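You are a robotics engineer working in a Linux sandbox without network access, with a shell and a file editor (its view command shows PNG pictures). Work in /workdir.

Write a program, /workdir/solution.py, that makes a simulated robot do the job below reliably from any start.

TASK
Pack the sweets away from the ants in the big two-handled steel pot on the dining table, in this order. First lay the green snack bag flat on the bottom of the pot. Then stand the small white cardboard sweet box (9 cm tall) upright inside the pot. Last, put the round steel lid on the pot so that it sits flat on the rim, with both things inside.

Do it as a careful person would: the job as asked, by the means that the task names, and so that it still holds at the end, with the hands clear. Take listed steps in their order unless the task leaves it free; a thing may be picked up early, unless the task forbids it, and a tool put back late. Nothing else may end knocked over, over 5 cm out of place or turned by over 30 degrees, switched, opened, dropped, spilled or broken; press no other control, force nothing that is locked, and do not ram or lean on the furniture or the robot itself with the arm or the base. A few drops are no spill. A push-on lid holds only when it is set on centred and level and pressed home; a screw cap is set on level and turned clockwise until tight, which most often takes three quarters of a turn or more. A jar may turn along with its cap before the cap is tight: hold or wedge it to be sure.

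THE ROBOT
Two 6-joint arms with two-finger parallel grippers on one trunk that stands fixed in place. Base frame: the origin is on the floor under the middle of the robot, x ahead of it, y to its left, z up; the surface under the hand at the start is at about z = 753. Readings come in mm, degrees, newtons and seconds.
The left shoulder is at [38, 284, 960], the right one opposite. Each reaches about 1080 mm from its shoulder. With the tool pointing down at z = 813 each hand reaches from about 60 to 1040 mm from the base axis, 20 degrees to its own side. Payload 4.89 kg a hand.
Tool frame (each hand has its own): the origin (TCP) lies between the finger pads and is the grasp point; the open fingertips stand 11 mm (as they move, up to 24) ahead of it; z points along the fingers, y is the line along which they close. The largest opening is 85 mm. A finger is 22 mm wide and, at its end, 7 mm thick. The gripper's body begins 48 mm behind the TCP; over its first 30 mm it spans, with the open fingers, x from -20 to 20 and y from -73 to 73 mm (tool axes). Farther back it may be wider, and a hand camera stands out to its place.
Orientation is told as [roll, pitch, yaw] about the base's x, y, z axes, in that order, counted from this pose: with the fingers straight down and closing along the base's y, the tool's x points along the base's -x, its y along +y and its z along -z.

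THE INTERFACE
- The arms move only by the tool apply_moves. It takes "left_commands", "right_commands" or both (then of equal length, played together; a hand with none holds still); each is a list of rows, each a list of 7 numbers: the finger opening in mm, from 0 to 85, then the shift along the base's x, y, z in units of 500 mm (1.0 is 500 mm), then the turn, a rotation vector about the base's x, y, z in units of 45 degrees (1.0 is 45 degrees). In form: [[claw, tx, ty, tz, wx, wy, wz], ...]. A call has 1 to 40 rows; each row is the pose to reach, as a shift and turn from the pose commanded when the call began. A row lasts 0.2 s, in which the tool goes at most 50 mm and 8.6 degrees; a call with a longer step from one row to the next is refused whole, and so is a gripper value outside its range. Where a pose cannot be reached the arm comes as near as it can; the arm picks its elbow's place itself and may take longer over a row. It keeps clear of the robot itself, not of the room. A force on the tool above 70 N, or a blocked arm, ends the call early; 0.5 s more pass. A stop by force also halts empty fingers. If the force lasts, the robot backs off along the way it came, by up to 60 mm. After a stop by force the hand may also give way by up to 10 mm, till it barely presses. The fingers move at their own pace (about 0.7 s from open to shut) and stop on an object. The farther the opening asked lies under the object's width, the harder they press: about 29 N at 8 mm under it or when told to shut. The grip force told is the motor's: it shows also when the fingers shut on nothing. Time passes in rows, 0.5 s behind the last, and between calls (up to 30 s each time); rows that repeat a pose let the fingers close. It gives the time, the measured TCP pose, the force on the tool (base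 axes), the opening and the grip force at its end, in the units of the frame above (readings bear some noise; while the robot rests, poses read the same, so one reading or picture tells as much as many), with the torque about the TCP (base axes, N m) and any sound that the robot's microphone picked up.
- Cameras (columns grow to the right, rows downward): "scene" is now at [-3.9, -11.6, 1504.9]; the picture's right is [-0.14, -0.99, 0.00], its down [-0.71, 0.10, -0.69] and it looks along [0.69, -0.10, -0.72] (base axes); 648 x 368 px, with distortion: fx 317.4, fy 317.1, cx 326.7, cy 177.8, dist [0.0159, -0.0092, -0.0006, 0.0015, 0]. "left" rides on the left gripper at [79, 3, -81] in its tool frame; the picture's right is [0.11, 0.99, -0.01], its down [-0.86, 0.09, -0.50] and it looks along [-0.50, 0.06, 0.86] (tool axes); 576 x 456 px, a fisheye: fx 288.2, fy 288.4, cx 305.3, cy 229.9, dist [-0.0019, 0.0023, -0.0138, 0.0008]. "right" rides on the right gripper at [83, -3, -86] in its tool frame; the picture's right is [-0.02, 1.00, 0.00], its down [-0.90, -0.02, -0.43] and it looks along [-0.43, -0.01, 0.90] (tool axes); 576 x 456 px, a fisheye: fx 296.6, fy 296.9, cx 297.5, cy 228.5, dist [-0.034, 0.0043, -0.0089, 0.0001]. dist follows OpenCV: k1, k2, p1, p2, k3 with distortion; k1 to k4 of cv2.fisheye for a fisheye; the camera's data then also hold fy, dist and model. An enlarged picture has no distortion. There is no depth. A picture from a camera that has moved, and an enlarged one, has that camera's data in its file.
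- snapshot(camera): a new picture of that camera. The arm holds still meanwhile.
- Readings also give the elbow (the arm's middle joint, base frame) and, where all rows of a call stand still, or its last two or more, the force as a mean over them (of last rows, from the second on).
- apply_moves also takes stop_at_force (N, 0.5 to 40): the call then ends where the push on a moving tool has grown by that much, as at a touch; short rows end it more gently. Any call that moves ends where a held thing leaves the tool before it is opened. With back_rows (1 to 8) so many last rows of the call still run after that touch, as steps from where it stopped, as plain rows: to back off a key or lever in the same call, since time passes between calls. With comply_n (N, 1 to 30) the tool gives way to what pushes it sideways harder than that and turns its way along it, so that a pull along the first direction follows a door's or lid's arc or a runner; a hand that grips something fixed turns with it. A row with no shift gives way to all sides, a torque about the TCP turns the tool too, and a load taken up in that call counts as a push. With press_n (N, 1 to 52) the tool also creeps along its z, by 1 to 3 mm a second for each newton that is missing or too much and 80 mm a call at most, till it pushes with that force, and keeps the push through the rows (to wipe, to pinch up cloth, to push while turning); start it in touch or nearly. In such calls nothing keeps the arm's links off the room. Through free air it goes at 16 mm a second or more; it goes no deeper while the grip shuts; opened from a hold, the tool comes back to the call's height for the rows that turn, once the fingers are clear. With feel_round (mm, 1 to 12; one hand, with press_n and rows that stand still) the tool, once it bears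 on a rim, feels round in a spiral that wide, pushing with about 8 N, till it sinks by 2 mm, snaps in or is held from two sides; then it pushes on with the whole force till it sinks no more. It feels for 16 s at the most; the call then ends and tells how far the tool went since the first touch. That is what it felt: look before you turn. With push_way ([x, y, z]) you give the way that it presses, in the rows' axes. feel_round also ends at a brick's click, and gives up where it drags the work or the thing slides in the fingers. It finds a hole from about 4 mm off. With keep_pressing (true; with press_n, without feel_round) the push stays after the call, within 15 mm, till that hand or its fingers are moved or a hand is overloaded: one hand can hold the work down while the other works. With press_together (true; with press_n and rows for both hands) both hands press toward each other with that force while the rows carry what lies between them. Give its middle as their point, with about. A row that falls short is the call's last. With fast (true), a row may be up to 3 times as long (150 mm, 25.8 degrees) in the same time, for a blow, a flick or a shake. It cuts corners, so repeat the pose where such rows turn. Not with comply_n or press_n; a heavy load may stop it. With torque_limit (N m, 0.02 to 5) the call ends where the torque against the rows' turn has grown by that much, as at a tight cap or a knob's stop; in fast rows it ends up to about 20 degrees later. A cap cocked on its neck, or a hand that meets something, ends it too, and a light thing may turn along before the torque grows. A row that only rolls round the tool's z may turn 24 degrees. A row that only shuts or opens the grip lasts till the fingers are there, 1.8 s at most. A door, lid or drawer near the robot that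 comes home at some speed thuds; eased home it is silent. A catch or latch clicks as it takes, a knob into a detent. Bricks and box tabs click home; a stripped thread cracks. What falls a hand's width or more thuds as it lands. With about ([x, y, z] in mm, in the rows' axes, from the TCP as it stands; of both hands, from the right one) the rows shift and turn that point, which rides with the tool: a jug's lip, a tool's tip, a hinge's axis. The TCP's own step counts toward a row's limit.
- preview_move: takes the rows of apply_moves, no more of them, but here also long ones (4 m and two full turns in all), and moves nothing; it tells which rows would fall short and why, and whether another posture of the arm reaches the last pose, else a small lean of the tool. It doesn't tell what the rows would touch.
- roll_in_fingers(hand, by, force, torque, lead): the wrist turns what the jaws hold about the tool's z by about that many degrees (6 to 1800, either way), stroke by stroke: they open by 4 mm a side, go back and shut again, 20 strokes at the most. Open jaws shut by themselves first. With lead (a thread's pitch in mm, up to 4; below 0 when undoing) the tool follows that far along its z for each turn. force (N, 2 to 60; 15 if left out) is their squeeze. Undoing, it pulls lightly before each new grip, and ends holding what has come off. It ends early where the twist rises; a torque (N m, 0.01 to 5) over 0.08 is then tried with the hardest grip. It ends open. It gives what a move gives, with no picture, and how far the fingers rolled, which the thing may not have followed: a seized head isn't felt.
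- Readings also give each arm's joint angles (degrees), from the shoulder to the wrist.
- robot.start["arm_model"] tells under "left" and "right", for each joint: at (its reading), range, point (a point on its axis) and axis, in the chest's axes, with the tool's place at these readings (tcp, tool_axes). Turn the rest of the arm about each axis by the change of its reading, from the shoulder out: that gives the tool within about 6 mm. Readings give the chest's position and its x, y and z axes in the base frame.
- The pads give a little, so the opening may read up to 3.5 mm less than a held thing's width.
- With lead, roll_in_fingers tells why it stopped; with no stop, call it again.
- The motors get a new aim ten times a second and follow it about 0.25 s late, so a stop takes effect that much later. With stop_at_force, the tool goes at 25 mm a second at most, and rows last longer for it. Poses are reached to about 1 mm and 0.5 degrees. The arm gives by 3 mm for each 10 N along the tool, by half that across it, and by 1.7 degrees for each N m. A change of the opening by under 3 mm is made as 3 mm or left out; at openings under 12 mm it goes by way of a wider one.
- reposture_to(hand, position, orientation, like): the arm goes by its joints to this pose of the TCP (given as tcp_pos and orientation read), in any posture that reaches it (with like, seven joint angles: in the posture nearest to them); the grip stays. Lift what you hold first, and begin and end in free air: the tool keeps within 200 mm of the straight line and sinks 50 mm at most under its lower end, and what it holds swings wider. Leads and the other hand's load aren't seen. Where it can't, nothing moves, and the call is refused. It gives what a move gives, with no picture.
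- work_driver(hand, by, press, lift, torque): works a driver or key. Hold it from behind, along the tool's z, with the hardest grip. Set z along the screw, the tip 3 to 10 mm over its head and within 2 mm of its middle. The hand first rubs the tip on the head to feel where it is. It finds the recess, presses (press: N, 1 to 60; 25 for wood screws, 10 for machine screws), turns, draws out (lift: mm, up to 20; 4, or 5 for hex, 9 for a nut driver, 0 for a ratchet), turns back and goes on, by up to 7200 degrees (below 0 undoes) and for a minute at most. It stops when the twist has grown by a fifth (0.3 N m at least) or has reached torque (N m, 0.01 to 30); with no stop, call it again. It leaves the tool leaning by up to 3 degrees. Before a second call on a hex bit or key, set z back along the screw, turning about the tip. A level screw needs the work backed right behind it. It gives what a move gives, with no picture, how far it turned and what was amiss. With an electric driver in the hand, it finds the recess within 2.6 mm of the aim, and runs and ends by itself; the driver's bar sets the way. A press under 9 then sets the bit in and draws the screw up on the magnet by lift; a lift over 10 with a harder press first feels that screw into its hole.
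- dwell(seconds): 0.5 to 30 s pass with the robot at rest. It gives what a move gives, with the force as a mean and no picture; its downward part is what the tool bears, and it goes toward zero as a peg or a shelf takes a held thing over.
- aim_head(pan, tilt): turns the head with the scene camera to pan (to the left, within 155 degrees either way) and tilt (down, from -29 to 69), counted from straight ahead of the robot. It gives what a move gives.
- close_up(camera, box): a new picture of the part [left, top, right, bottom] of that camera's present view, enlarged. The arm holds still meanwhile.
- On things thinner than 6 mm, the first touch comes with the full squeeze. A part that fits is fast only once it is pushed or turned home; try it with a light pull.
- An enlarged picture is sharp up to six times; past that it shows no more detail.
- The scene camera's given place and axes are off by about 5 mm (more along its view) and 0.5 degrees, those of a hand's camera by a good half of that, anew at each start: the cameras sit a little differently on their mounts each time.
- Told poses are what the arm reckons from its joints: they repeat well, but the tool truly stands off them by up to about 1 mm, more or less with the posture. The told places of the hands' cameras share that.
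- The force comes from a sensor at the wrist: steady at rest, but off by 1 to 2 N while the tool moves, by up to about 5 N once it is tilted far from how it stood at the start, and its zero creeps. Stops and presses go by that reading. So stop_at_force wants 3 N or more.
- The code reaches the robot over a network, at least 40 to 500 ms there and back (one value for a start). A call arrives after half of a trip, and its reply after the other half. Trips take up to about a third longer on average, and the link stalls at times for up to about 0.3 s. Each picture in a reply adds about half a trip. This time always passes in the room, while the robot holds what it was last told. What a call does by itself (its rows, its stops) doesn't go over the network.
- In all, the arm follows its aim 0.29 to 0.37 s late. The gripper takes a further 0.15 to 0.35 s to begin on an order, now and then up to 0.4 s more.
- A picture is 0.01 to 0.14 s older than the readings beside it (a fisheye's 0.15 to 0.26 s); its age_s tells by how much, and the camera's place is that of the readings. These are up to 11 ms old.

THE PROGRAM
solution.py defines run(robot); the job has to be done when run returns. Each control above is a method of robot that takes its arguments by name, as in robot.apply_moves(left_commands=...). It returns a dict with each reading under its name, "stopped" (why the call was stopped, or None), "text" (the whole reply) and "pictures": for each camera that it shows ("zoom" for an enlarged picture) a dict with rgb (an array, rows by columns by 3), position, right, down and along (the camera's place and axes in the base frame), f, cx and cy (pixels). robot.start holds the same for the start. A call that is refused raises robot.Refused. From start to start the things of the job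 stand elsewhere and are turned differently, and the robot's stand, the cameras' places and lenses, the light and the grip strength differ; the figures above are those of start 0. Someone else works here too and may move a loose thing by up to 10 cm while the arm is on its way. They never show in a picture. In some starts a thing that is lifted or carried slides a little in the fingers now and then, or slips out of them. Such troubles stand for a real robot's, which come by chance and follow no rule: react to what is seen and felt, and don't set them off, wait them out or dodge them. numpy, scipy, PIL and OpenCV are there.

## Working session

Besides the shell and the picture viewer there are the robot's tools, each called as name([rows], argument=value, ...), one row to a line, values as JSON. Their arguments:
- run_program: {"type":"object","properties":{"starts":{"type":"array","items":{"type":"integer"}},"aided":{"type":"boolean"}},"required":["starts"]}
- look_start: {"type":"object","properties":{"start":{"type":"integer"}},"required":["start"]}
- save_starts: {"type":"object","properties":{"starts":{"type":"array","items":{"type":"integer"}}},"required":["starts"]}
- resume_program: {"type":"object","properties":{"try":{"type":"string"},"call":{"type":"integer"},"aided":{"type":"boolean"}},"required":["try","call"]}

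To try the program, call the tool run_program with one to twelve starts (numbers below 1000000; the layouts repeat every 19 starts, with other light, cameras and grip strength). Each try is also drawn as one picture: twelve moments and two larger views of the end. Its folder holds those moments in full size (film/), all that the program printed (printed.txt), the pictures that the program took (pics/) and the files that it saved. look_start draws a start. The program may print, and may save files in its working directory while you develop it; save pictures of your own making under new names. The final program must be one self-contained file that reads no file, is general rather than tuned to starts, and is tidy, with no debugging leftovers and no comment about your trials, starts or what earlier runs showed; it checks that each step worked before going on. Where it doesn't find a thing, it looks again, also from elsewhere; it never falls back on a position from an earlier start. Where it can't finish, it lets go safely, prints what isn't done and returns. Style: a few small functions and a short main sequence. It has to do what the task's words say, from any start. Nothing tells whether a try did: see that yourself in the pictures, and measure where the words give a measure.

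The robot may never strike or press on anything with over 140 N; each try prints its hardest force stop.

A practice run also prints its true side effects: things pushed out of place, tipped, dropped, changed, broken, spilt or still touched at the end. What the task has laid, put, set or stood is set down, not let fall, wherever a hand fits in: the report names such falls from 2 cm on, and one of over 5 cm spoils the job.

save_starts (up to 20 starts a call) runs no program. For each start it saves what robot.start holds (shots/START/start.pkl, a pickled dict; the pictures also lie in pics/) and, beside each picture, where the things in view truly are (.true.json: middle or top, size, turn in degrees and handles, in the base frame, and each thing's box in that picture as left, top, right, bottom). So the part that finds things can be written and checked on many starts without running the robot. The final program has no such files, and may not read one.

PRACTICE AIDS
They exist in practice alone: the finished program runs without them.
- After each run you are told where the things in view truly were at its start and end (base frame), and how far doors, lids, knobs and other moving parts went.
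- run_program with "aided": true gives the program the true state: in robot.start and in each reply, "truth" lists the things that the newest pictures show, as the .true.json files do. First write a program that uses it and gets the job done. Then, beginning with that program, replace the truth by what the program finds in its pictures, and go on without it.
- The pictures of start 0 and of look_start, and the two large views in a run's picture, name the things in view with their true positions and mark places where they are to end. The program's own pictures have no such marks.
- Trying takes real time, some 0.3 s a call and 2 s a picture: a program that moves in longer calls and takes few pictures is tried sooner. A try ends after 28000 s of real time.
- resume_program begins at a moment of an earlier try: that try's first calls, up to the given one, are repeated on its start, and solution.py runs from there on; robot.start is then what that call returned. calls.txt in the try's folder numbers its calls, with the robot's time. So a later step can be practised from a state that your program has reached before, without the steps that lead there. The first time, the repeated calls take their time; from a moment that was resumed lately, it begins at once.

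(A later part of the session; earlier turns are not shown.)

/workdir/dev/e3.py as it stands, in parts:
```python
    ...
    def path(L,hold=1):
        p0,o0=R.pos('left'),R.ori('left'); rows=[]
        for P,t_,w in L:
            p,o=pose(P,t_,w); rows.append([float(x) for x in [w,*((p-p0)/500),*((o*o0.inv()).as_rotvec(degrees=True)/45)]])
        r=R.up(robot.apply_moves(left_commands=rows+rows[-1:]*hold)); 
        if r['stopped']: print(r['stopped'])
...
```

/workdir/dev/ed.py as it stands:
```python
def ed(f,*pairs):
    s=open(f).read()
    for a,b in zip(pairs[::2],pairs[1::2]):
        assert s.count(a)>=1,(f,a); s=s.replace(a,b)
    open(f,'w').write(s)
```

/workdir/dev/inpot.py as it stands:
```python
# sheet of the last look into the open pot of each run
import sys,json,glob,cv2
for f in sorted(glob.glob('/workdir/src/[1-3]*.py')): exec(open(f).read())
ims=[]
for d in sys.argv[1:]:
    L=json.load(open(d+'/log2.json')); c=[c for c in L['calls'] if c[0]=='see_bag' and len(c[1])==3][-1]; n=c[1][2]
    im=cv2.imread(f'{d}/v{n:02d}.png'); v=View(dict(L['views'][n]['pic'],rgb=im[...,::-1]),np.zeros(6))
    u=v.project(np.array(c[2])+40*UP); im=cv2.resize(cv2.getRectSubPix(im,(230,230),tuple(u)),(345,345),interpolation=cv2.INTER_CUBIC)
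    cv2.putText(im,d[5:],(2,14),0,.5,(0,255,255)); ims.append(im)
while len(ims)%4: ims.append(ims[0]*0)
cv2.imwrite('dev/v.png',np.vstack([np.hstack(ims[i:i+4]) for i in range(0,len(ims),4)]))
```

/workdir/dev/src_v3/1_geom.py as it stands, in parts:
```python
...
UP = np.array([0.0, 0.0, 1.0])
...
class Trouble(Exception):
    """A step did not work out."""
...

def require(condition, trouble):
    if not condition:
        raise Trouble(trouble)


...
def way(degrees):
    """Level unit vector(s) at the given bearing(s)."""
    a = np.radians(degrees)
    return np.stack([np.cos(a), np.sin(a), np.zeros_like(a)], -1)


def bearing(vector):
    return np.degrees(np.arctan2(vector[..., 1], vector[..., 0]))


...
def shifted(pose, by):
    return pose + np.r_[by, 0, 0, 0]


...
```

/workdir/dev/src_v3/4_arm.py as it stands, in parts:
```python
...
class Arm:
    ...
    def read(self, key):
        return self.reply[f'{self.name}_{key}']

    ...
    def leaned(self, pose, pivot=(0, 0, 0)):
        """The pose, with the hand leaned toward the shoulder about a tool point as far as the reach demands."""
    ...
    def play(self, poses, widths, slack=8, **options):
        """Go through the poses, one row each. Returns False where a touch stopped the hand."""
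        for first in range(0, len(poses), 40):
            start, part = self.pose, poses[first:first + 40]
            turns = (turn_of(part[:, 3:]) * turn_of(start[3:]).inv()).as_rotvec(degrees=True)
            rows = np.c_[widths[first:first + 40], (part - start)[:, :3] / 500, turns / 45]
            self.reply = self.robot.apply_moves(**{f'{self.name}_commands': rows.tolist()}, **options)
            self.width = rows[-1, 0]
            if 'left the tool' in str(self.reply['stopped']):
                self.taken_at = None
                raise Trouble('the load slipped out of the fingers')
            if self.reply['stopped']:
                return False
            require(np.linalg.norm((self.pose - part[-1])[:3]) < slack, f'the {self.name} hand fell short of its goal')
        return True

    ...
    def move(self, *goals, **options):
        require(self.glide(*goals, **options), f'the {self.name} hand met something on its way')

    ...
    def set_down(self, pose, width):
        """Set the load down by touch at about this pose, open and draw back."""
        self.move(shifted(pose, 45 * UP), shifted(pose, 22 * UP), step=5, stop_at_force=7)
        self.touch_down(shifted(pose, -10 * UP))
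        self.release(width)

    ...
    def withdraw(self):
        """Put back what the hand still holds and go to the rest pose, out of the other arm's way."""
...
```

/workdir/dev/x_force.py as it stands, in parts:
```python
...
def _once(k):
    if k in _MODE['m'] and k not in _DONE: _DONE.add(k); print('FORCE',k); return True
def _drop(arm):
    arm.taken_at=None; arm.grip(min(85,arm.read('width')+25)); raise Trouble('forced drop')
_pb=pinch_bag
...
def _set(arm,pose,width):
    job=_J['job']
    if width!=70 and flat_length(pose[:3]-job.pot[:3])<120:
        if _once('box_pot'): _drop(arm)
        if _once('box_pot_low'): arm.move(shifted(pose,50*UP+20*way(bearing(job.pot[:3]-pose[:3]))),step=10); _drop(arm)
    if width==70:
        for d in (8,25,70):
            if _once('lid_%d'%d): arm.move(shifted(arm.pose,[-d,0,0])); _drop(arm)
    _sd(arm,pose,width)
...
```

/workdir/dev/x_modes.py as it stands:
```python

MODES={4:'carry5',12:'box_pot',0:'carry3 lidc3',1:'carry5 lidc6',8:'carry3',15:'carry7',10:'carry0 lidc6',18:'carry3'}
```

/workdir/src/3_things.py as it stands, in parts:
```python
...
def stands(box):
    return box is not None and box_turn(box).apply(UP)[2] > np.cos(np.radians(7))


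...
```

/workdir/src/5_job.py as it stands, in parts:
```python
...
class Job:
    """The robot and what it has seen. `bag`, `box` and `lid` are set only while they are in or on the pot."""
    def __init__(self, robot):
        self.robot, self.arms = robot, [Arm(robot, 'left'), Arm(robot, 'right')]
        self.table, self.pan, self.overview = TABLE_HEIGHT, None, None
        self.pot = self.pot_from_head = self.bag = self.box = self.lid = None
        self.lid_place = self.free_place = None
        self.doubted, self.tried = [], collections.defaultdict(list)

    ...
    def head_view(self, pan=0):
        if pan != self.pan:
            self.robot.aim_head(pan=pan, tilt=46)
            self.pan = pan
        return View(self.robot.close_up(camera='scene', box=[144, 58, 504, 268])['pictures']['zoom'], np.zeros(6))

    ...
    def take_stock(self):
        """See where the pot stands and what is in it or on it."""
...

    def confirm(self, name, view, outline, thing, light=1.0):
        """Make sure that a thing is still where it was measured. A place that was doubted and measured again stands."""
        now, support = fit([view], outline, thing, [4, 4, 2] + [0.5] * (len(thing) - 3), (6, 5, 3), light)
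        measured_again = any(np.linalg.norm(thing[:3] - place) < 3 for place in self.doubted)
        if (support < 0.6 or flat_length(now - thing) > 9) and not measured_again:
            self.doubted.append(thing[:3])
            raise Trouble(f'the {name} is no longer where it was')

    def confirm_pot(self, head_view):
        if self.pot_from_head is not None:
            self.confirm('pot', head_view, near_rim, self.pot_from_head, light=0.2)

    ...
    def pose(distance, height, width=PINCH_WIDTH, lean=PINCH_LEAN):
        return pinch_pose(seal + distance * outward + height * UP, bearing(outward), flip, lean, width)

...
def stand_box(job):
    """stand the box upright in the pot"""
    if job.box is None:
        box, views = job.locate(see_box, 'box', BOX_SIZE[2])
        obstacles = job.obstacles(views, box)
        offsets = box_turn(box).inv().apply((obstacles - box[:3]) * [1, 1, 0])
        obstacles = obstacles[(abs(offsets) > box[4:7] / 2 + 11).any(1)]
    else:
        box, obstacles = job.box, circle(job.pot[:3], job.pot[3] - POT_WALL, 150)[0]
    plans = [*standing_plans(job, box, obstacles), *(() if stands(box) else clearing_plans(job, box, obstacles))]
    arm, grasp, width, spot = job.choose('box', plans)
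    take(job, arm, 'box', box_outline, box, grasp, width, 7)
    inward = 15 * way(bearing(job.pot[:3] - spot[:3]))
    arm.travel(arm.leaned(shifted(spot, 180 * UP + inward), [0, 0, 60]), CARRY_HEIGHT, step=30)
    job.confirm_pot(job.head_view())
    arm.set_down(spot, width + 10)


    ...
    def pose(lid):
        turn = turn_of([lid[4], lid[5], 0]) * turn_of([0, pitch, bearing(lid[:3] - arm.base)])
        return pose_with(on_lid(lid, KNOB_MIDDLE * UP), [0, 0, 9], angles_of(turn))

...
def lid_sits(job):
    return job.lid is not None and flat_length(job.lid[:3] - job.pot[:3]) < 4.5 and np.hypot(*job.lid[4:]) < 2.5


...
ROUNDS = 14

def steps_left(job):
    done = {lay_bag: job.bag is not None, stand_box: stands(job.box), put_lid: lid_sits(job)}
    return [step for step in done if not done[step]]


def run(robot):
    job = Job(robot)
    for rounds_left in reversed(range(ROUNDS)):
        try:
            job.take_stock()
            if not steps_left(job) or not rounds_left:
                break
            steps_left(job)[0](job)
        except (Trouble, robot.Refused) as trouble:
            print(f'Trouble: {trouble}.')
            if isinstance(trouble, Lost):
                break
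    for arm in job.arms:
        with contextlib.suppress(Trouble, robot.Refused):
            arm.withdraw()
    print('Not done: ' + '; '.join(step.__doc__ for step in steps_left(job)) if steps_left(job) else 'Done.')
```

```bash
cd /workdir && grep -h "near_rim" runs/02[78]*/out.txt | awk '{print $5,$6,$7,$8}' | tr '\n' ';' | sed 's/True //g'; echo; grep -h -B2 -A3 "pot is no" runs/028_start56/out.txt | cut -c1-160;  echo; grep -h "plan box\|grip\|slipped\|left the tool\|see_box.*+4" runs/028_start48/out.txt | cut -c1-180; echo; grep -h "plan box\|False\|see_box.*+4" runs/028_start57/out.txt | cut -c1-200; for d in runs/028*; do echo $d $(grep -h "see_bag.*+3.*| T" $d/out.txt | grep -v None | head -1 | sed 's/.*| T//') $(grep -h "see_box.*+3.*| T" $d/out.txt | grep -v None | tail -1 | sed 's/.*| T//'); done; python dev/inpot.py runs/028*
```

```text
0.91 [-0.6, 0.2];0.96 [-0.1, -0.1];0.98 [-0.4, -0.7];0.98 [-0.5, -0.6];0.88 [0.2, 0.0];0.83 [0.1, -0.0];0.92 [-0.1, -0.4];0.86 [0.3, -0.6];0.98 [0.2, -0.7];0.98 [0.2, -0.9];0.82 [-0.3, 0.0];0.87 [0.1, -0.2];0.88 [-0.8, -0.5];0.81 [-0.2, 0.5];0.8 [0.3, -0.9];0.9 [-0.0, -0.1];0.91 [-0.3, -0.4];0.9 [0.1, 0.1];0.87 [0.1, -0.5];0.92 [-0.4, 0.2];0.93 [0.2, 0.0];0.94 [0.3, -0.4];0.94 [0.1, -0.2];0.97 [-0.2, -0.5];0.91 [0.0, -0.2];0.88 [0.3, -0.1];0.93 [-0.3, -0.4];0.9 [0.0, 0.1];0.67 [0.7, -0.5];0.93 [-0.0, 0.1];0.94 [-0.5, -0.3];0.86 [0.5, -0.2];False 0.59 [0.2, -0.2];0.9 [0.1, -0.2];0.91 [0.1, -0.4];0.9 [-0.6, -0.8];0.88 [-0.0, 0.2];0.9 [0.2, 0.4];0.91 [0.0, -0.1];0.91 [0.0, 0.1];0.95 [0.5, -1.4];0.9 [-0.4, 0.1];0.81 [0.2, 0.1];0.87 [2.9, 3.3];0.9 [-0.1, -0.7];0.9 [-0.5, -0.7];0.8 [-0.1, -0.4];0.8 [-0.3, -0.8];0.81 [-0.4, -0.8];0.85 [-0.5, -1.5];
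248 grip 40.7 46.3 17.4
257 unmoved near_rim v39 False 0.59 [0.2, -0.2]
Trouble: the pot is no longer where it was.
274 grip 71.1 71.3 0.1
284 see_pot v40+1 [916.9, 160.1, 905.8, 117.8] m1.11 0.78 
297 see_pot v41+3 [911.1, 165.2, 905.7, 117.2] m1.22 0.99 | T [910.0, 166.0, 830.0] yaw 101.0 tilt 0

119 grip 32 32.6 0.0
158 see_box v23+4 [684.9, -242.4, 784.2, 25.8, 47.1, 27.5, 84.9, -0.1, -0.2] m1.37 0.96 0.27 m0.60 0.21 0.28 m0.77 0.41 0.24 | T [686.0, -242.0, 783.0] yaw -155.0 tilt 0
167 plan box 11.2 left [678, -246, 831, 0, -24, 26] 28 [895, 72, 836, 0, -24, 57]
178 grip 20.5 27.8 18.4
184 grip 52.8 52.9 0.1
220 see_box v33+4 [716.1, -298.5, 754.8, 29.8, 47.5, 28.7, 84.6, 89.4, -1.4] m0.50 0.5 0.4 m1.40 0.98 0.42 m0.60 0.61 0.35 | T [716.0, -299.0, 755.0] yaw -151.0 tilt 90
220 plan box -12.1 right [720, -317, 773, 23, -1, -60] 48 [556, -164, 775, 0, 0, 164]
236 grip 40.5 50.7 29.3
239 STOP right left [151.0, -159.3, -5.3] [-1.0, -0.7, -1.2] stopped in row 6 (right hand): the held thing left the tool; the commanded pose is now the measured one
Trouble: the load slipped out of the fingers.
275 see_box v43+4 [716.1, -305.0, 754.8, 14.4, 47.1, 28.9, 84.6, 89.6, -0.6] m0.60 0.33 0.37 m1.31 0.94 0.4 m0.61 0.55 0.37 | T [716.0, -306.0, 755.0] yaw -166.0 tilt 90
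275 plan box -11.0 right [718, -323, 774, -12, 0, 104] 47 [556, -164, 775, 0, 0, -16]
292 grip 40.1 48.8 24.6
317 grip 57.1 57.0 0.1
354 see_box v54+4 [572.7, -168.9, 755.3, 253.7, 47.4, 28.6, 84.5, 90.7, -0.8] m0.48 0.33 0.25 m1.32 0.98 0.28 m0.60 0.48 0.26 | T [573.0, -169.0, 755.0] yaw 74.0 tilt 90
354 plan box 0.5 right [533, -157, 766, 1, 46, 165] 47 [562, -166, 825, 0, -45, -16]
372 grip 40.4 46.2 18.0
Trouble: the load slipped out of the fingers.
421 see_box v65+4 [578.1, -165.9, 783.1, 72.8, 47.5, 27.6, 84.3, 0.2, -0.2] m1.39 0.97 0.21 m0.63 0.26 0.32 m0.65 0.32 0.16 | T [578.0, -166.0, 783.0] yaw -107.0 tilt 0
430 plan box 13.7 left [584, -168, 827, 0, 24, -17] 48 [894, 68, 833, 0, 24, -123]
440 grip 40.5 46.2 16.3
466 grip 57.5 57.7 0.1
507 grip 20.0 31.4 30.8
514 grip 56.4 57.0 0.2
552 grip 20.0 31.4 31.1
570 grip 70 69.9 0.0

141 see_box v23+4 [565.2, -243.1, 797.8, 83.5, 50.7, 28.9, 89.7, 0.1, 0.0] m1.39 0.9 0.13 m0.80 0.44 0.28 m0.67 0.27 0.2 | T [564.0, -243.0, 798.0] yaw -96.0 tilt 0
141 plan box 15.7 right [571, -244, 844, 0, 24, -7] 51 [855, 71, 851, 0, 24, -92]
193 see_box v33+4 [647.7, -303.6, 768.4, 22.1, 50.5, 29.4, 90.1, 88.9, -0.6] m0.58 0.33 0.47 m1.32 0.94 0.34 m0.63 0.45 0.41 | T [647.0, -304.0, 768.0] yaw 22.0 tilt 90
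193 plan box -6.8 right [646, -300, 787, 1, -16, -68] 51 [530, -122, 788, 0, -15, 167]
275 see_box v44+4 [527.3, -121.6, 767.8, 257.5, 50.8, 29.2, 89.6, 90.4, -0.5] m0.51 0.4 0.13 m1.31 0.98 0.18 m0.59 0.45 0.21 | T [527.0, -121.0, 768.0] yaw -103.0 tilt 90
275 plan box 0.5 right [485, -112, 778, 1, 45, 168] 51 [516, -119, 843, 0, -45, -13]
288 unmoved box_outline v48 False 0.06 [1.0, 2.3]
322 see_box v53+4 [569.7, -172.8, 767.7, 257.1, 51.0, 29.2, 89.0, 89.8, -0.1] m0.55 0.43 0.12 m1.30 0.97 0.39 m0.59 0.43 0.2 | T [569.0, -172.0, 768.0] yaw -103.0 tilt 90
322 plan box 0.5 right [530, -164, 780, 0, 35, 167] 51 [515, -118, 840, 0, -55, -13]
401 see_box v64+4 [526.8, -121.4, 797.9, 76.6, 50.3, 29.3, 89.6, 0.1, 0.3] m1.37 0.94 0.13 m0.70 0.37 0.18 m0.69 0.29 0.21 | T [526.0, -121.0, 798.0] yaw 77.0 tilt 0
401 plan box 14.9 right [521, -120, 844, 0, -24, -13] 50 [856, 71, 851, 0, -24, 88]
runs/028_start46 [865.0, -58.0, 764.0] top 39 z [34, 16, 20, 31] [903.0, 22.0, 792.0] yaw 146.0 tilt 0
runs/028_start48 [872.0, -11.0, 762.0] top 43 z [32, 16, 18, 34] [897.0, 71.0, 788.0] yaw 147.0 tilt 0
runs/028_start50 [811.0, 45.0, 763.0] top 36 z [29, 17, 18, 26] [813.0, 107.0, 790.0] yaw 89.0 tilt 0
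runs/028_start53 [864.0, 16.0, 764.0] top 31 z [28, 20, 23, 24] [863.0, 101.0, 794.0] yaw -10.0 tilt 0
runs/028_start56 [922.0, 170.0, 775.0] top 36 z [33, 20, 23, 28] [937.0, 86.0, 802.0] yaw 18.0 tilt 0
runs/028_start57 [869.0, -8.0, 772.0] top 31 z [22, 28, 22, 21] [857.0, 74.0, 803.0] yaw 179.0 tilt 0
runs/028_start58 [839.0, 100.0, 777.0] top 36 z [28, 28, 20, 20] [751.0, 82.0, 803.0] yaw 103.0 tilt 0
runs/028_start61 [873.0, 109.0, 764.0] top 43 z [31, 9, 22, 35] [874.0, 197.0, 790.0] yaw -2.0 tilt 0
```

View /workdir/dev/v.png

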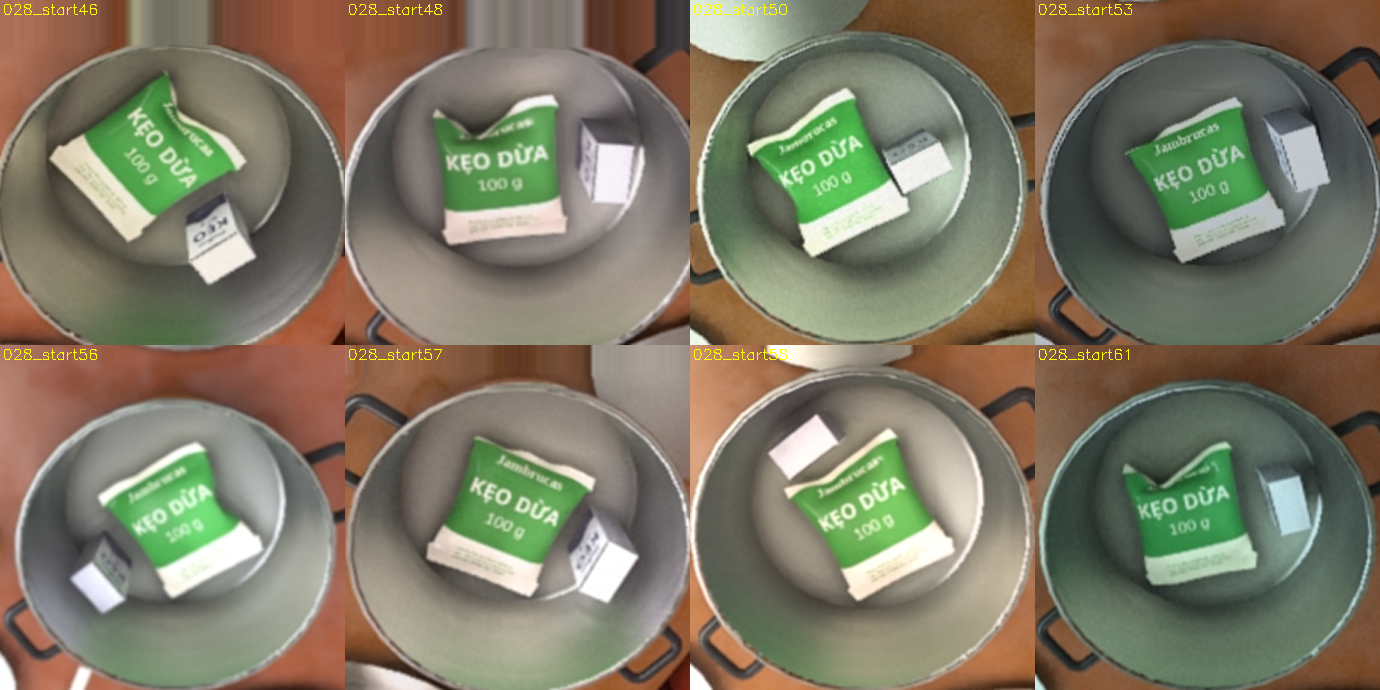

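```bash
cd /workdir; grep -h -A6 "^372 grip" runs/028_start48/out.txt | cut -c1-200; grep -n "left the" runs/028_start48/calls.txt runs/027_start{48,55,61}/calls.txt | cut -c1-260; awk '$0 ~ /(37|38|39)[0-9]\.?[0-9]* ?s/' runs/028_start48/calls.txt | head -12 | cut -c1-200; head -3 runs/028_start48/calls.txt | cut -c1-200
```

```text
372 grip 40.4 46.2 18.0
381 unmoved near_rim v60 True 0.94 [0.3, -0.4]
386 STOP right left [3.7, 2.4, 60.2] [-0.7, -1.5, -1.3] 
386 ['heard: thud']
Trouble: the load slipped out of the fingers.
389 see_pot v61+1 [892.0, 3.2, 891.4, 118.6] m1.12 0.76 
402 see_pot v62+3 [876.7, 8.1, 891.5, 117.8] m1.13 0.96 | T [875.0, 8.0, 816.0] yaw 103.0 tilt 0
156 371.7 s apply_moves
157 373.2 s apply_moves
158 381.1 s apply_moves
159 381.1 s close_up
160 385.7 s apply_moves
161 389.4 s apply_moves
162 389.6 s close_up
163 394.4 s apply_moves
164 394.5 s snapshot
165 398.9 s apply_moves
166 398.9 s snapshot
1 2.7 s apply_moves
2 5.4 s apply_moves
3 6.6 s aim_head
```

```bash
cd /workdir && python - <<'E'
import sys,re; sys.path.insert(0,'dev')
from ed import ed
ed('src/1_geom.py','''def require(''','''class Slipped(Trouble):
    """A load left the fingers before they opened."""


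def require(''')
ed('src/4_arm.py',"raise Trouble('the load slipped","raise Slipped('the load slipped",
'''        self.move(shifted(pose, 45 * UP), shifted(pose, 22 * UP), step=5, stop_at_force=7)
''','''        self.move(shifted(pose, 40 * UP), shifted(pose, 22 * UP), step=5, stop_at_force=7)
''')
ed('src/5_job.py','outline, thing, light=1.0):','outline, thing, light=1.0, least=0.6):','support < 0.6 or','support < least or','self.pot_from_head, light=0.2)','self.pot_from_head, light=0.2, least=0.45)',
'''    job.confirm_pot(job.head_view())
    arm.set_down(spot, width + 10)''','''    job.confirm_pot(job.head_view())
    arm.move(shifted(spot, 55 * UP + inward / 3), step=15)
    arm.set_down(spot, width + 10)''',
'self.lid_place = self.free_place = None','self.lid_place = self.free_place = self.slipped_in = None')
s=open('src/5_job.py').read()
a=s.index('def steps_left')
s=s[:a]+'''def steps_left(job):
    """The steps whose result is not seen. A box or lid that fell into its place is taken up and set down again."""
    done = {lay_bag: job.bag is not None,
            stand_box: stands(job.box) and job.slipped_in is not stand_box,
            put_lid: lid_sits(job) and job.slipped_in is not put_lid}
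    return [step for step in done if not done[step]]


def do_next_step(job):
    step, job.slipped_in = steps_left(job)[0], None
    try:
        step(job)
    except Slipped:
        job.slipped_in = step
        raise


def run(robot):
    job = Job(robot)
    for rounds_left in reversed(range(ROUNDS)):
        try:
            job.take_stock()
            if not steps_left(job) or not rounds_left:
                break
            do_next_step(job)
        except (Trouble, robot.Refused) as trouble:
            print(f'Trouble: {trouble}.')
            if isinstance(trouble, Lost):
                break
    for arm in job.arms:
        with contextlib.suppress(Trouble, robot.Refused):
            arm.withdraw()
    print('Not done: ' + '; '.join(step.__doc__ for step in steps_left(job)) if steps_left(job) else 'Done.')
'''
open('src/5_job.py','w').write(s)
ed('dev/x_force.py',"raise Trouble('forced drop')","raise Slipped('forced drop')",
"        if _once('box_pot'): _drop(arm)\n","""        for h in (100,140,180):
            if _once('pot%d'%h):
                p=arm.leaned(shifted(pose,h*UP+h/12*way(bearing(job.pot[:3]-pose[:3]))),[0,0,60]); arm.move(p,step=15); _drop(arm)
""")
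E
echo "
MODES={k:['pot180','pot140','pot180','pot100'][k%4] for k in range(19)}
ROUNDS=9" > dev/x_modes.py
sh dev/mk.sh dev/trace.py dev/x_keys.py dev/x_modes.py dev/x_force.py
```

```text
1081 solution.py
```

run_program(starts=[40,41,43,44,45,47,49,51,52,54], aided=true)

```text
start 40: the program ran to its end; ended at 324 s after 128 calls; force stops 0; side effects: gum box was dropped, not set down; sweet box was let fall 18 cm into its place; picture: runs/029_start40/film.png
truly, at the start (base frame, mm): coconut candy bag middle [518.0, -111.0, 760.0]; sweet box middle [598.0, -200.0, 791.0], turned 27.0 degrees; pot lid middle [542.0, 142.0, 768.0], turned 111.0 degrees; stock pot middle [826.0, 51.0, 821.0], turned 108.0 degrees; vitamin tub middle [741.0, -358.0, 922.0], turned 49.0 degrees; tea glass middle [726.0, -195.0, 801.0], turned 108.0 degrees; tea box middle [497.0, -385.0, 789.0], turned 78.0 degrees; milk powder tin middle [738.0, -362.0, 824.0], turned 48.0 degrees
truly, at the end (base frame, mm): pot lid middle [826.0, 50.0, 918.0], turned 112.0 degrees; stock pot middle [826.0, 50.0, 821.0], turned 108.0 degrees; small glass middle [502.0, -455.0, 789.0], turned 81.0 degrees; tea box middle [497.0, -385.0, 789.0], turned 78.0 degrees; vitamin tub middle [741.0, -358.0, 922.0], turned 49.0 degrees
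FORCE pot180
Trouble: forced drop.
Trouble: no hand can get at the box and bring it to the pot.
Done.

start 41: the program ran to its end; ended at 410 s after 177 calls; force stops 3, the hardest at 99 N; side effects: gum box was dropped, not set down; sweet box was let fall 9 cm into its place; picture: runs/029_start41/film.png
truly, at the start (base frame, mm): coconut candy bag middle [479.0, -9.0, 770.0]; sweet box middle [458.0, -116.0, 799.0], turned 163.0 degrees; pot lid middle [507.0, 264.0, 778.0], turned 95.0 degrees; stock pot middle [781.0, 158.0, 831.0], turned 99.0 degrees; vitamin tub middle [638.0, -179.0, 928.0], turned 145.0 degrees; milk powder tin middle [642.0, -182.0, 833.0], turned 144.0 degrees; tea box middle [471.0, -284.0, 796.0], turned 112.0 degrees; small glass middle [477.0, -353.0, 799.0], turned 83.0 degrees; tea glass middle [739.0, -69.0, 811.0], turned 82.0 degrees
truly, at the end (base frame, mm): coconut candy bag middle [793.0, 170.0, 776.0]; stock pot top [781.0, 158.0, 761.0], turned 99.0 degrees; sweet box middle [699.0, 135.0, 804.0], turned -43.0 degrees; pot lid middle [507.0, 264.0, 778.0], turned 95.0 degrees; stock pot middle [781.0, 158.0, 831.0], turned 99.0 degrees; small glass middle [477.0, -353.0, 799.0], turned 83.0 degrees; tea box middle [471.0, -284.0, 796.0], turned 112.0 degrees
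FORCE pot100
Trouble: forced drop.
Trouble: no hand can get at the box and bring it to the pot.
Trouble: the left hand met something on its way.
Trouble: the left hand fell short of its goal.
Trouble: the left hand met something on its way.
Trouble: the left hand fell short of its goal.
Trouble: the left hand met something on its way.
Not done: put the lid flat on the pot's rim

start 43: the program ran to its end; ended at 298 s after 143 calls; force stops 0; side effects: gum box tipped; gum box was dropped, not set down; sweet box was let fall 15 cm into its place; picture: runs/029_start43/film.png
truly, at the start (base frame, mm): coconut candy bag middle [566.0, -221.0, 767.0]; sweet box middle [581.0, -338.0, 796.0], turned -152.0 degrees; pot lid middle [634.0, 24.0, 775.0], turned 87.0 degrees; stock pot middle [889.0, -115.0, 828.0], turned 94.0 degrees; vitamin tub middle [747.0, -453.0, 933.0], turned 46.0 degrees; milk powder tin middle [743.0, -456.0, 832.0], turned 46.0 degrees; tea glass middle [852.0, -345.0, 808.0], turned 63.0 degrees; tea box middle [499.0, -487.0, 794.0], turned 76.0 degrees; small glass middle [494.0, -558.0, 796.0], turned 71.0 degrees; omelette plate middle [930.0, -482.0, 766.0], turned 85.0 degrees
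truly, at the end (base frame, mm): sweet box middle [944.0, -105.0, 778.0], turned -34.0 degrees; pot lid middle [634.0, 24.0, 775.0], turned 87.0 degrees; stock pot middle [889.0, -115.0, 828.0], turned 94.0 degrees; tea box middle [499.0, -487.0, 794.0], turned 76.0 degrees; small glass middle [494.0, -558.0, 796.0], turned 71.0 degrees; vitamin tub middle [747.0, -453.0, 933.0], turned 46.0 degrees
FORCE pot140
Trouble: forced drop.
Trouble: the box was not found.
Not done: stand the box upright in the pot; put the lid flat on the pot's rim

start 44: the program ran to its end; ended at 312 s after 129 calls; force stops 0; side effects: gum box was dropped, not set down; sweet box was let fall 17 cm into its place; picture: runs/029_start44/film.png
truly, at the start (base frame, mm): coconut candy bag middle [592.0, -93.0, 765.0]; sweet box middle [602.0, -301.0, 796.0], turned 155.0 degrees; pot lid middle [644.0, 152.0, 773.0], turned 108.0 degrees; stock pot middle [901.0, 41.0, 826.0], turned 74.0 degrees; vitamin tub middle [725.0, -321.0, 924.0], turned 88.0 degrees; tea box middle [556.0, -370.0, 794.0], turned 94.0 degrees; milk powder tin middle [724.0, -326.0, 828.0], turned 88.0 degrees; small glass middle [562.0, -436.0, 794.0], turned 78.0 degrees; tea glass middle [823.0, -242.0, 806.0], turned 114.0 degrees
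truly, at the end (base frame, mm): pot lid middle [900.0, 42.0, 923.0], turned 109.0 degrees; stock pot middle [901.0, 41.0, 826.0], turned 74.0 degrees; small glass middle [562.0, -436.0, 794.0], turned 78.0 degrees; tea box middle [556.0, -370.0, 794.0], turned 94.0 degrees; vitamin tub middle [725.0, -321.0, 924.0], turned 88.0 degrees
FORCE pot180
Trouble: forced drop.
Trouble: no hand can get at the box and bring it to the pot.
Done.

start 45: the program ran to its end; ended at 288 s after 126 calls; force stops 0; side effects: gum box was dropped, not set down; sweet box was let fall 9 cm into its place; picture: runs/029_start45/film.png
truly, at the start (base frame, mm): coconut candy bag middle [484.0, -205.0, 770.0]; sweet box middle [460.0, -342.0, 800.0], turned -74.0 degrees; pot lid middle [531.0, 47.0, 778.0], turned 79.0 degrees; stock pot middle [806.0, -58.0, 831.0], turned 98.0 degrees; vitamin tub middle [594.0, -426.0, 936.0], turned 138.0 degrees; milk powder tin middle [598.0, -429.0, 836.0], turned 138.0 degrees; tea box middle [450.0, -483.0, 798.0], turned 94.0 degrees; tea glass middle [761.0, -313.0, 811.0], turned 125.0 degrees; small glass middle [476.0, -548.0, 799.0], turned 107.0 degrees
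truly, at the end (base frame, mm): sweet box middle [845.0, -126.0, 805.0], turned -174.0 degrees; pot lid middle [806.0, -58.0, 928.0], turned 60.0 degrees; stock pot middle [806.0, -58.0, 831.0], turned 98.0 degrees; vitamin tub middle [594.0, -426.0, 936.0], turned 138.0 degrees; tea box middle [450.0, -483.0, 798.0], turned 94.0 degrees; milk powder tin middle [598.0, -429.0, 836.0], turned 138.0 degrees; small glass middle [476.0, -548.0, 799.0], turned 107.0 degrees
FORCE pot100
Trouble: forced drop.
Trouble: no hand can get at the box and bring it to the pot.
Done.

start 47: the program ran to its end; ended at 367 s after 140 calls; force stops 0; side effects: gum box tipped; gum box was dropped, not set down; sweet box was let fall 17 cm into its place; picture: runs/029_start47/film.png
truly, at the start (base frame, mm): coconut candy bag middle [576.0, -86.0, 773.0]; sweet box middle [561.0, -249.0, 802.0], turned -110.0 degrees; pot lid middle [593.0, 168.0, 781.0], turned 114.0 degrees; stock pot middle [898.0, 76.0, 835.0], turned 89.0 degrees; vitamin tub middle [736.0, -306.0, 943.0], turned 53.0 degrees; tea box middle [563.0, -351.0, 800.0], turned 120.0 degrees; milk powder tin middle [733.0, -310.0, 841.0], turned 53.0 degrees; small glass middle [571.0, -430.0, 802.0], turned 82.0 degrees
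truly, at the end (base frame, mm): coconut candy bag middle [919.0, 78.0, 782.0]; stock pot top [898.0, 76.0, 764.0], turned 89.0 degrees; sweet box middle [905.0, 18.0, 781.0], turned 59.0 degrees; pot lid middle [593.0, 168.0, 781.0], turned 114.0 degrees; stock pot middle [898.0, 76.0, 835.0], turned 89.0 degrees; small glass middle [571.0, -430.0, 802.0], turned 82.0 degrees; tea box middle [563.0, -351.0, 800.0], turned 120.0 degrees; vitamin tub middle [736.0, -306.0, 943.0], turned 53.0 degrees
FORCE pot140
Trouble: forced drop.
Trouble: no hand can get at the box and bring it to the pot.
Trouble: no hand can get at the box and bring it to the pot.
Trouble: no hand can get at the box and bring it to the pot.
Trouble: no hand can get at the box and bring it to the pot.
Trouble: no hand can get at the box and bring it to the pot.
Trouble: no hand can get at the box and bring it to the pot.
Not done: stand the box upright in the pot; put the lid flat on the pot's rim

start 49: the program ran to its end; ended at 290 s after 143 calls; force stops 0; side effects: gum box tipped; gum box was dropped, not set down; sweet box was let fall 11 cm into its place; picture: runs/029_start49/film.png
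truly, at the start (base frame, mm): coconut candy bag middle [483.0, -240.0, 770.0]; sweet box middle [519.0, -444.0, 801.0], turned 101.0 degrees; pot lid middle [552.0, 5.0, 777.0], turned 90.0 degrees; stock pot middle [813.0, -151.0, 831.0], turned 94.0 degrees; vitamin tub middle [654.0, -500.0, 932.0], turned 41.0 degrees; milk powder tin middle [650.0, -503.0, 834.0], turned 40.0 degrees; tea box middle [415.0, -511.0, 798.0], turned 87.0 degrees
truly, at the end (base frame, mm): coconut candy bag middle [846.0, -155.0, 774.0]; sweet box middle [803.0, -148.0, 788.0], turned -100.0 degrees; pot lid middle [552.0, 5.0, 777.0], turned 90.0 degrees; stock pot middle [813.0, -151.0, 831.0], turned 94.0 degrees; vitamin tub middle [654.0, -500.0, 932.0], turned 41.0 degrees; tea box middle [415.0, -511.0, 798.0], turned 87.0 degrees; small glass middle [413.0, -577.0, 798.0], turned 72.0 degrees; milk powder tin middle [650.0, -503.0, 834.0], turned 40.0 degrees
FORCE pot100
Trouble: forced drop.
Trouble: the box was not found.
Not done: stand the box upright in the pot; put the lid flat on the pot's rim

start 51: the program ran to its end; ended at 520 s after 210 calls; force stops 1, the hardest at 86 N; side effects: gum box was dropped, not set down; sweet box was let fall 12 cm into its place; picture: runs/029_start51/film.png
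truly, at the start (base frame, mm): coconut candy bag middle [497.0, -225.0, 755.0]; sweet box middle [453.0, -391.0, 785.0], turned 154.0 degrees; pot lid middle [557.0, 28.0, 762.0], turned 105.0 degrees; stock pot middle [809.0, -72.0, 816.0], turned 84.0 degrees; vitamin tub middle [684.0, -399.0, 919.0], turned 99.0 degrees; milk powder tin middle [685.0, -404.0, 820.0], turned 99.0 degrees; tea box middle [463.0, -503.0, 783.0], turned 94.0 degrees; tea glass middle [777.0, -321.0, 796.0], turned 85.0 degrees; small glass middle [490.0, -570.0, 783.0], turned 80.0 degrees
truly, at the end (base frame, mm): coconut candy bag middle [839.0, -89.0, 761.0]; pot lid middle [809.0, -72.0, 912.0], turned 88.0 degrees; stock pot middle [809.0, -72.0, 816.0], turned 84.0 degrees; vitamin tub middle [677.0, -400.0, 919.0], turned 91.0 degrees; tea box middle [463.0, -503.0, 783.0], turned 94.0 degrees; small glass middle [490.0, -570.0, 783.0], turned 80.0 degrees; milk powder tin middle [684.0, -407.0, 820.0], turned 98.0 degrees
Trouble: the load slipped out of the fingers.
Trouble: the right hand met something on its way.
FORCE pot140
Trouble: forced drop.
Done.

start 52: the program ran to its end; ended at 364 s after 166 calls; force stops 0; side effects: gum box was dropped, not set down; sweet box was let fall 14 cm into its place; picture: runs/029_start52/film.png
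truly, at the start (base frame, mm): coconut candy bag middle [493.0, -21.0, 765.0]; sweet box middle [548.0, -168.0, 796.0], turned -97.0 degrees; pot lid middle [511.0, 235.0, 773.0], turned 101.0 degrees; stock pot middle [815.0, 142.0, 826.0], turned 95.0 degrees; vitamin tub middle [648.0, -241.0, 931.0], turned 92.0 degrees; milk powder tin middle [648.0, -245.0, 831.0], turned 92.0 degrees; tea box middle [483.0, -298.0, 793.0], turned 118.0 degrees; small glass middle [517.0, -361.0, 794.0], turned 63.0 degrees; tea glass middle [787.0, -92.0, 806.0], turned 55.0 degrees
truly, at the end (base frame, mm): pot lid middle [815.0, 141.0, 923.0], turned 100.0 degrees; stock pot middle [815.0, 142.0, 826.0], turned 95.0 degrees; vitamin tub middle [648.0, -241.0, 931.0], turned 92.0 degrees; small glass middle [517.0, -361.0, 794.0], turned 63.0 degrees; tea box middle [483.0, -298.0, 793.0], turned 118.0 degrees
FORCE pot180
Trouble: forced drop.
Trouble: the load slipped out of the fingers.
Done.

start 54: the program ran to its end; ended at 385 s after 143 calls; force stops 0; side effects: gum box was dropped, not set down; sweet box was let fall 18 cm into its place; picture: runs/029_start54/film.png
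truly, at the start (base frame, mm): coconut candy bag middle [513.0, -62.0, 755.0]; sweet box middle [579.0, -302.0, 786.0], turned 106.0 degrees; pot lid middle [543.0, 189.0, 763.0], turned 81.0 degrees; stock pot middle [826.0, 90.0, 817.0], turned 79.0 degrees; vitamin tub middle [686.0, -278.0, 913.0], turned 102.0 degrees; milk powder tin middle [687.0, -283.0, 818.0], turned 102.0 degrees; tea glass middle [732.0, -139.0, 797.0], turned 107.0 degrees; tea box middle [502.0, -336.0, 783.0], turned 118.0 degrees; small glass middle [531.0, -408.0, 784.0], turned 120.0 degrees
truly, at the end (base frame, mm): pot lid middle [826.0, 90.0, 913.0], turned 84.0 degrees; stock pot middle [826.0, 90.0, 817.0], turned 79.0 degrees; small glass middle [531.0, -408.0, 784.0], turned 120.0 degrees; tea box middle [502.0, -336.0, 783.0], turned 118.0 degrees; vitamin tub middle [686.0, -278.0, 913.0], turned 102.0 degrees
FORCE pot180
Trouble: forced drop.
Done.
```

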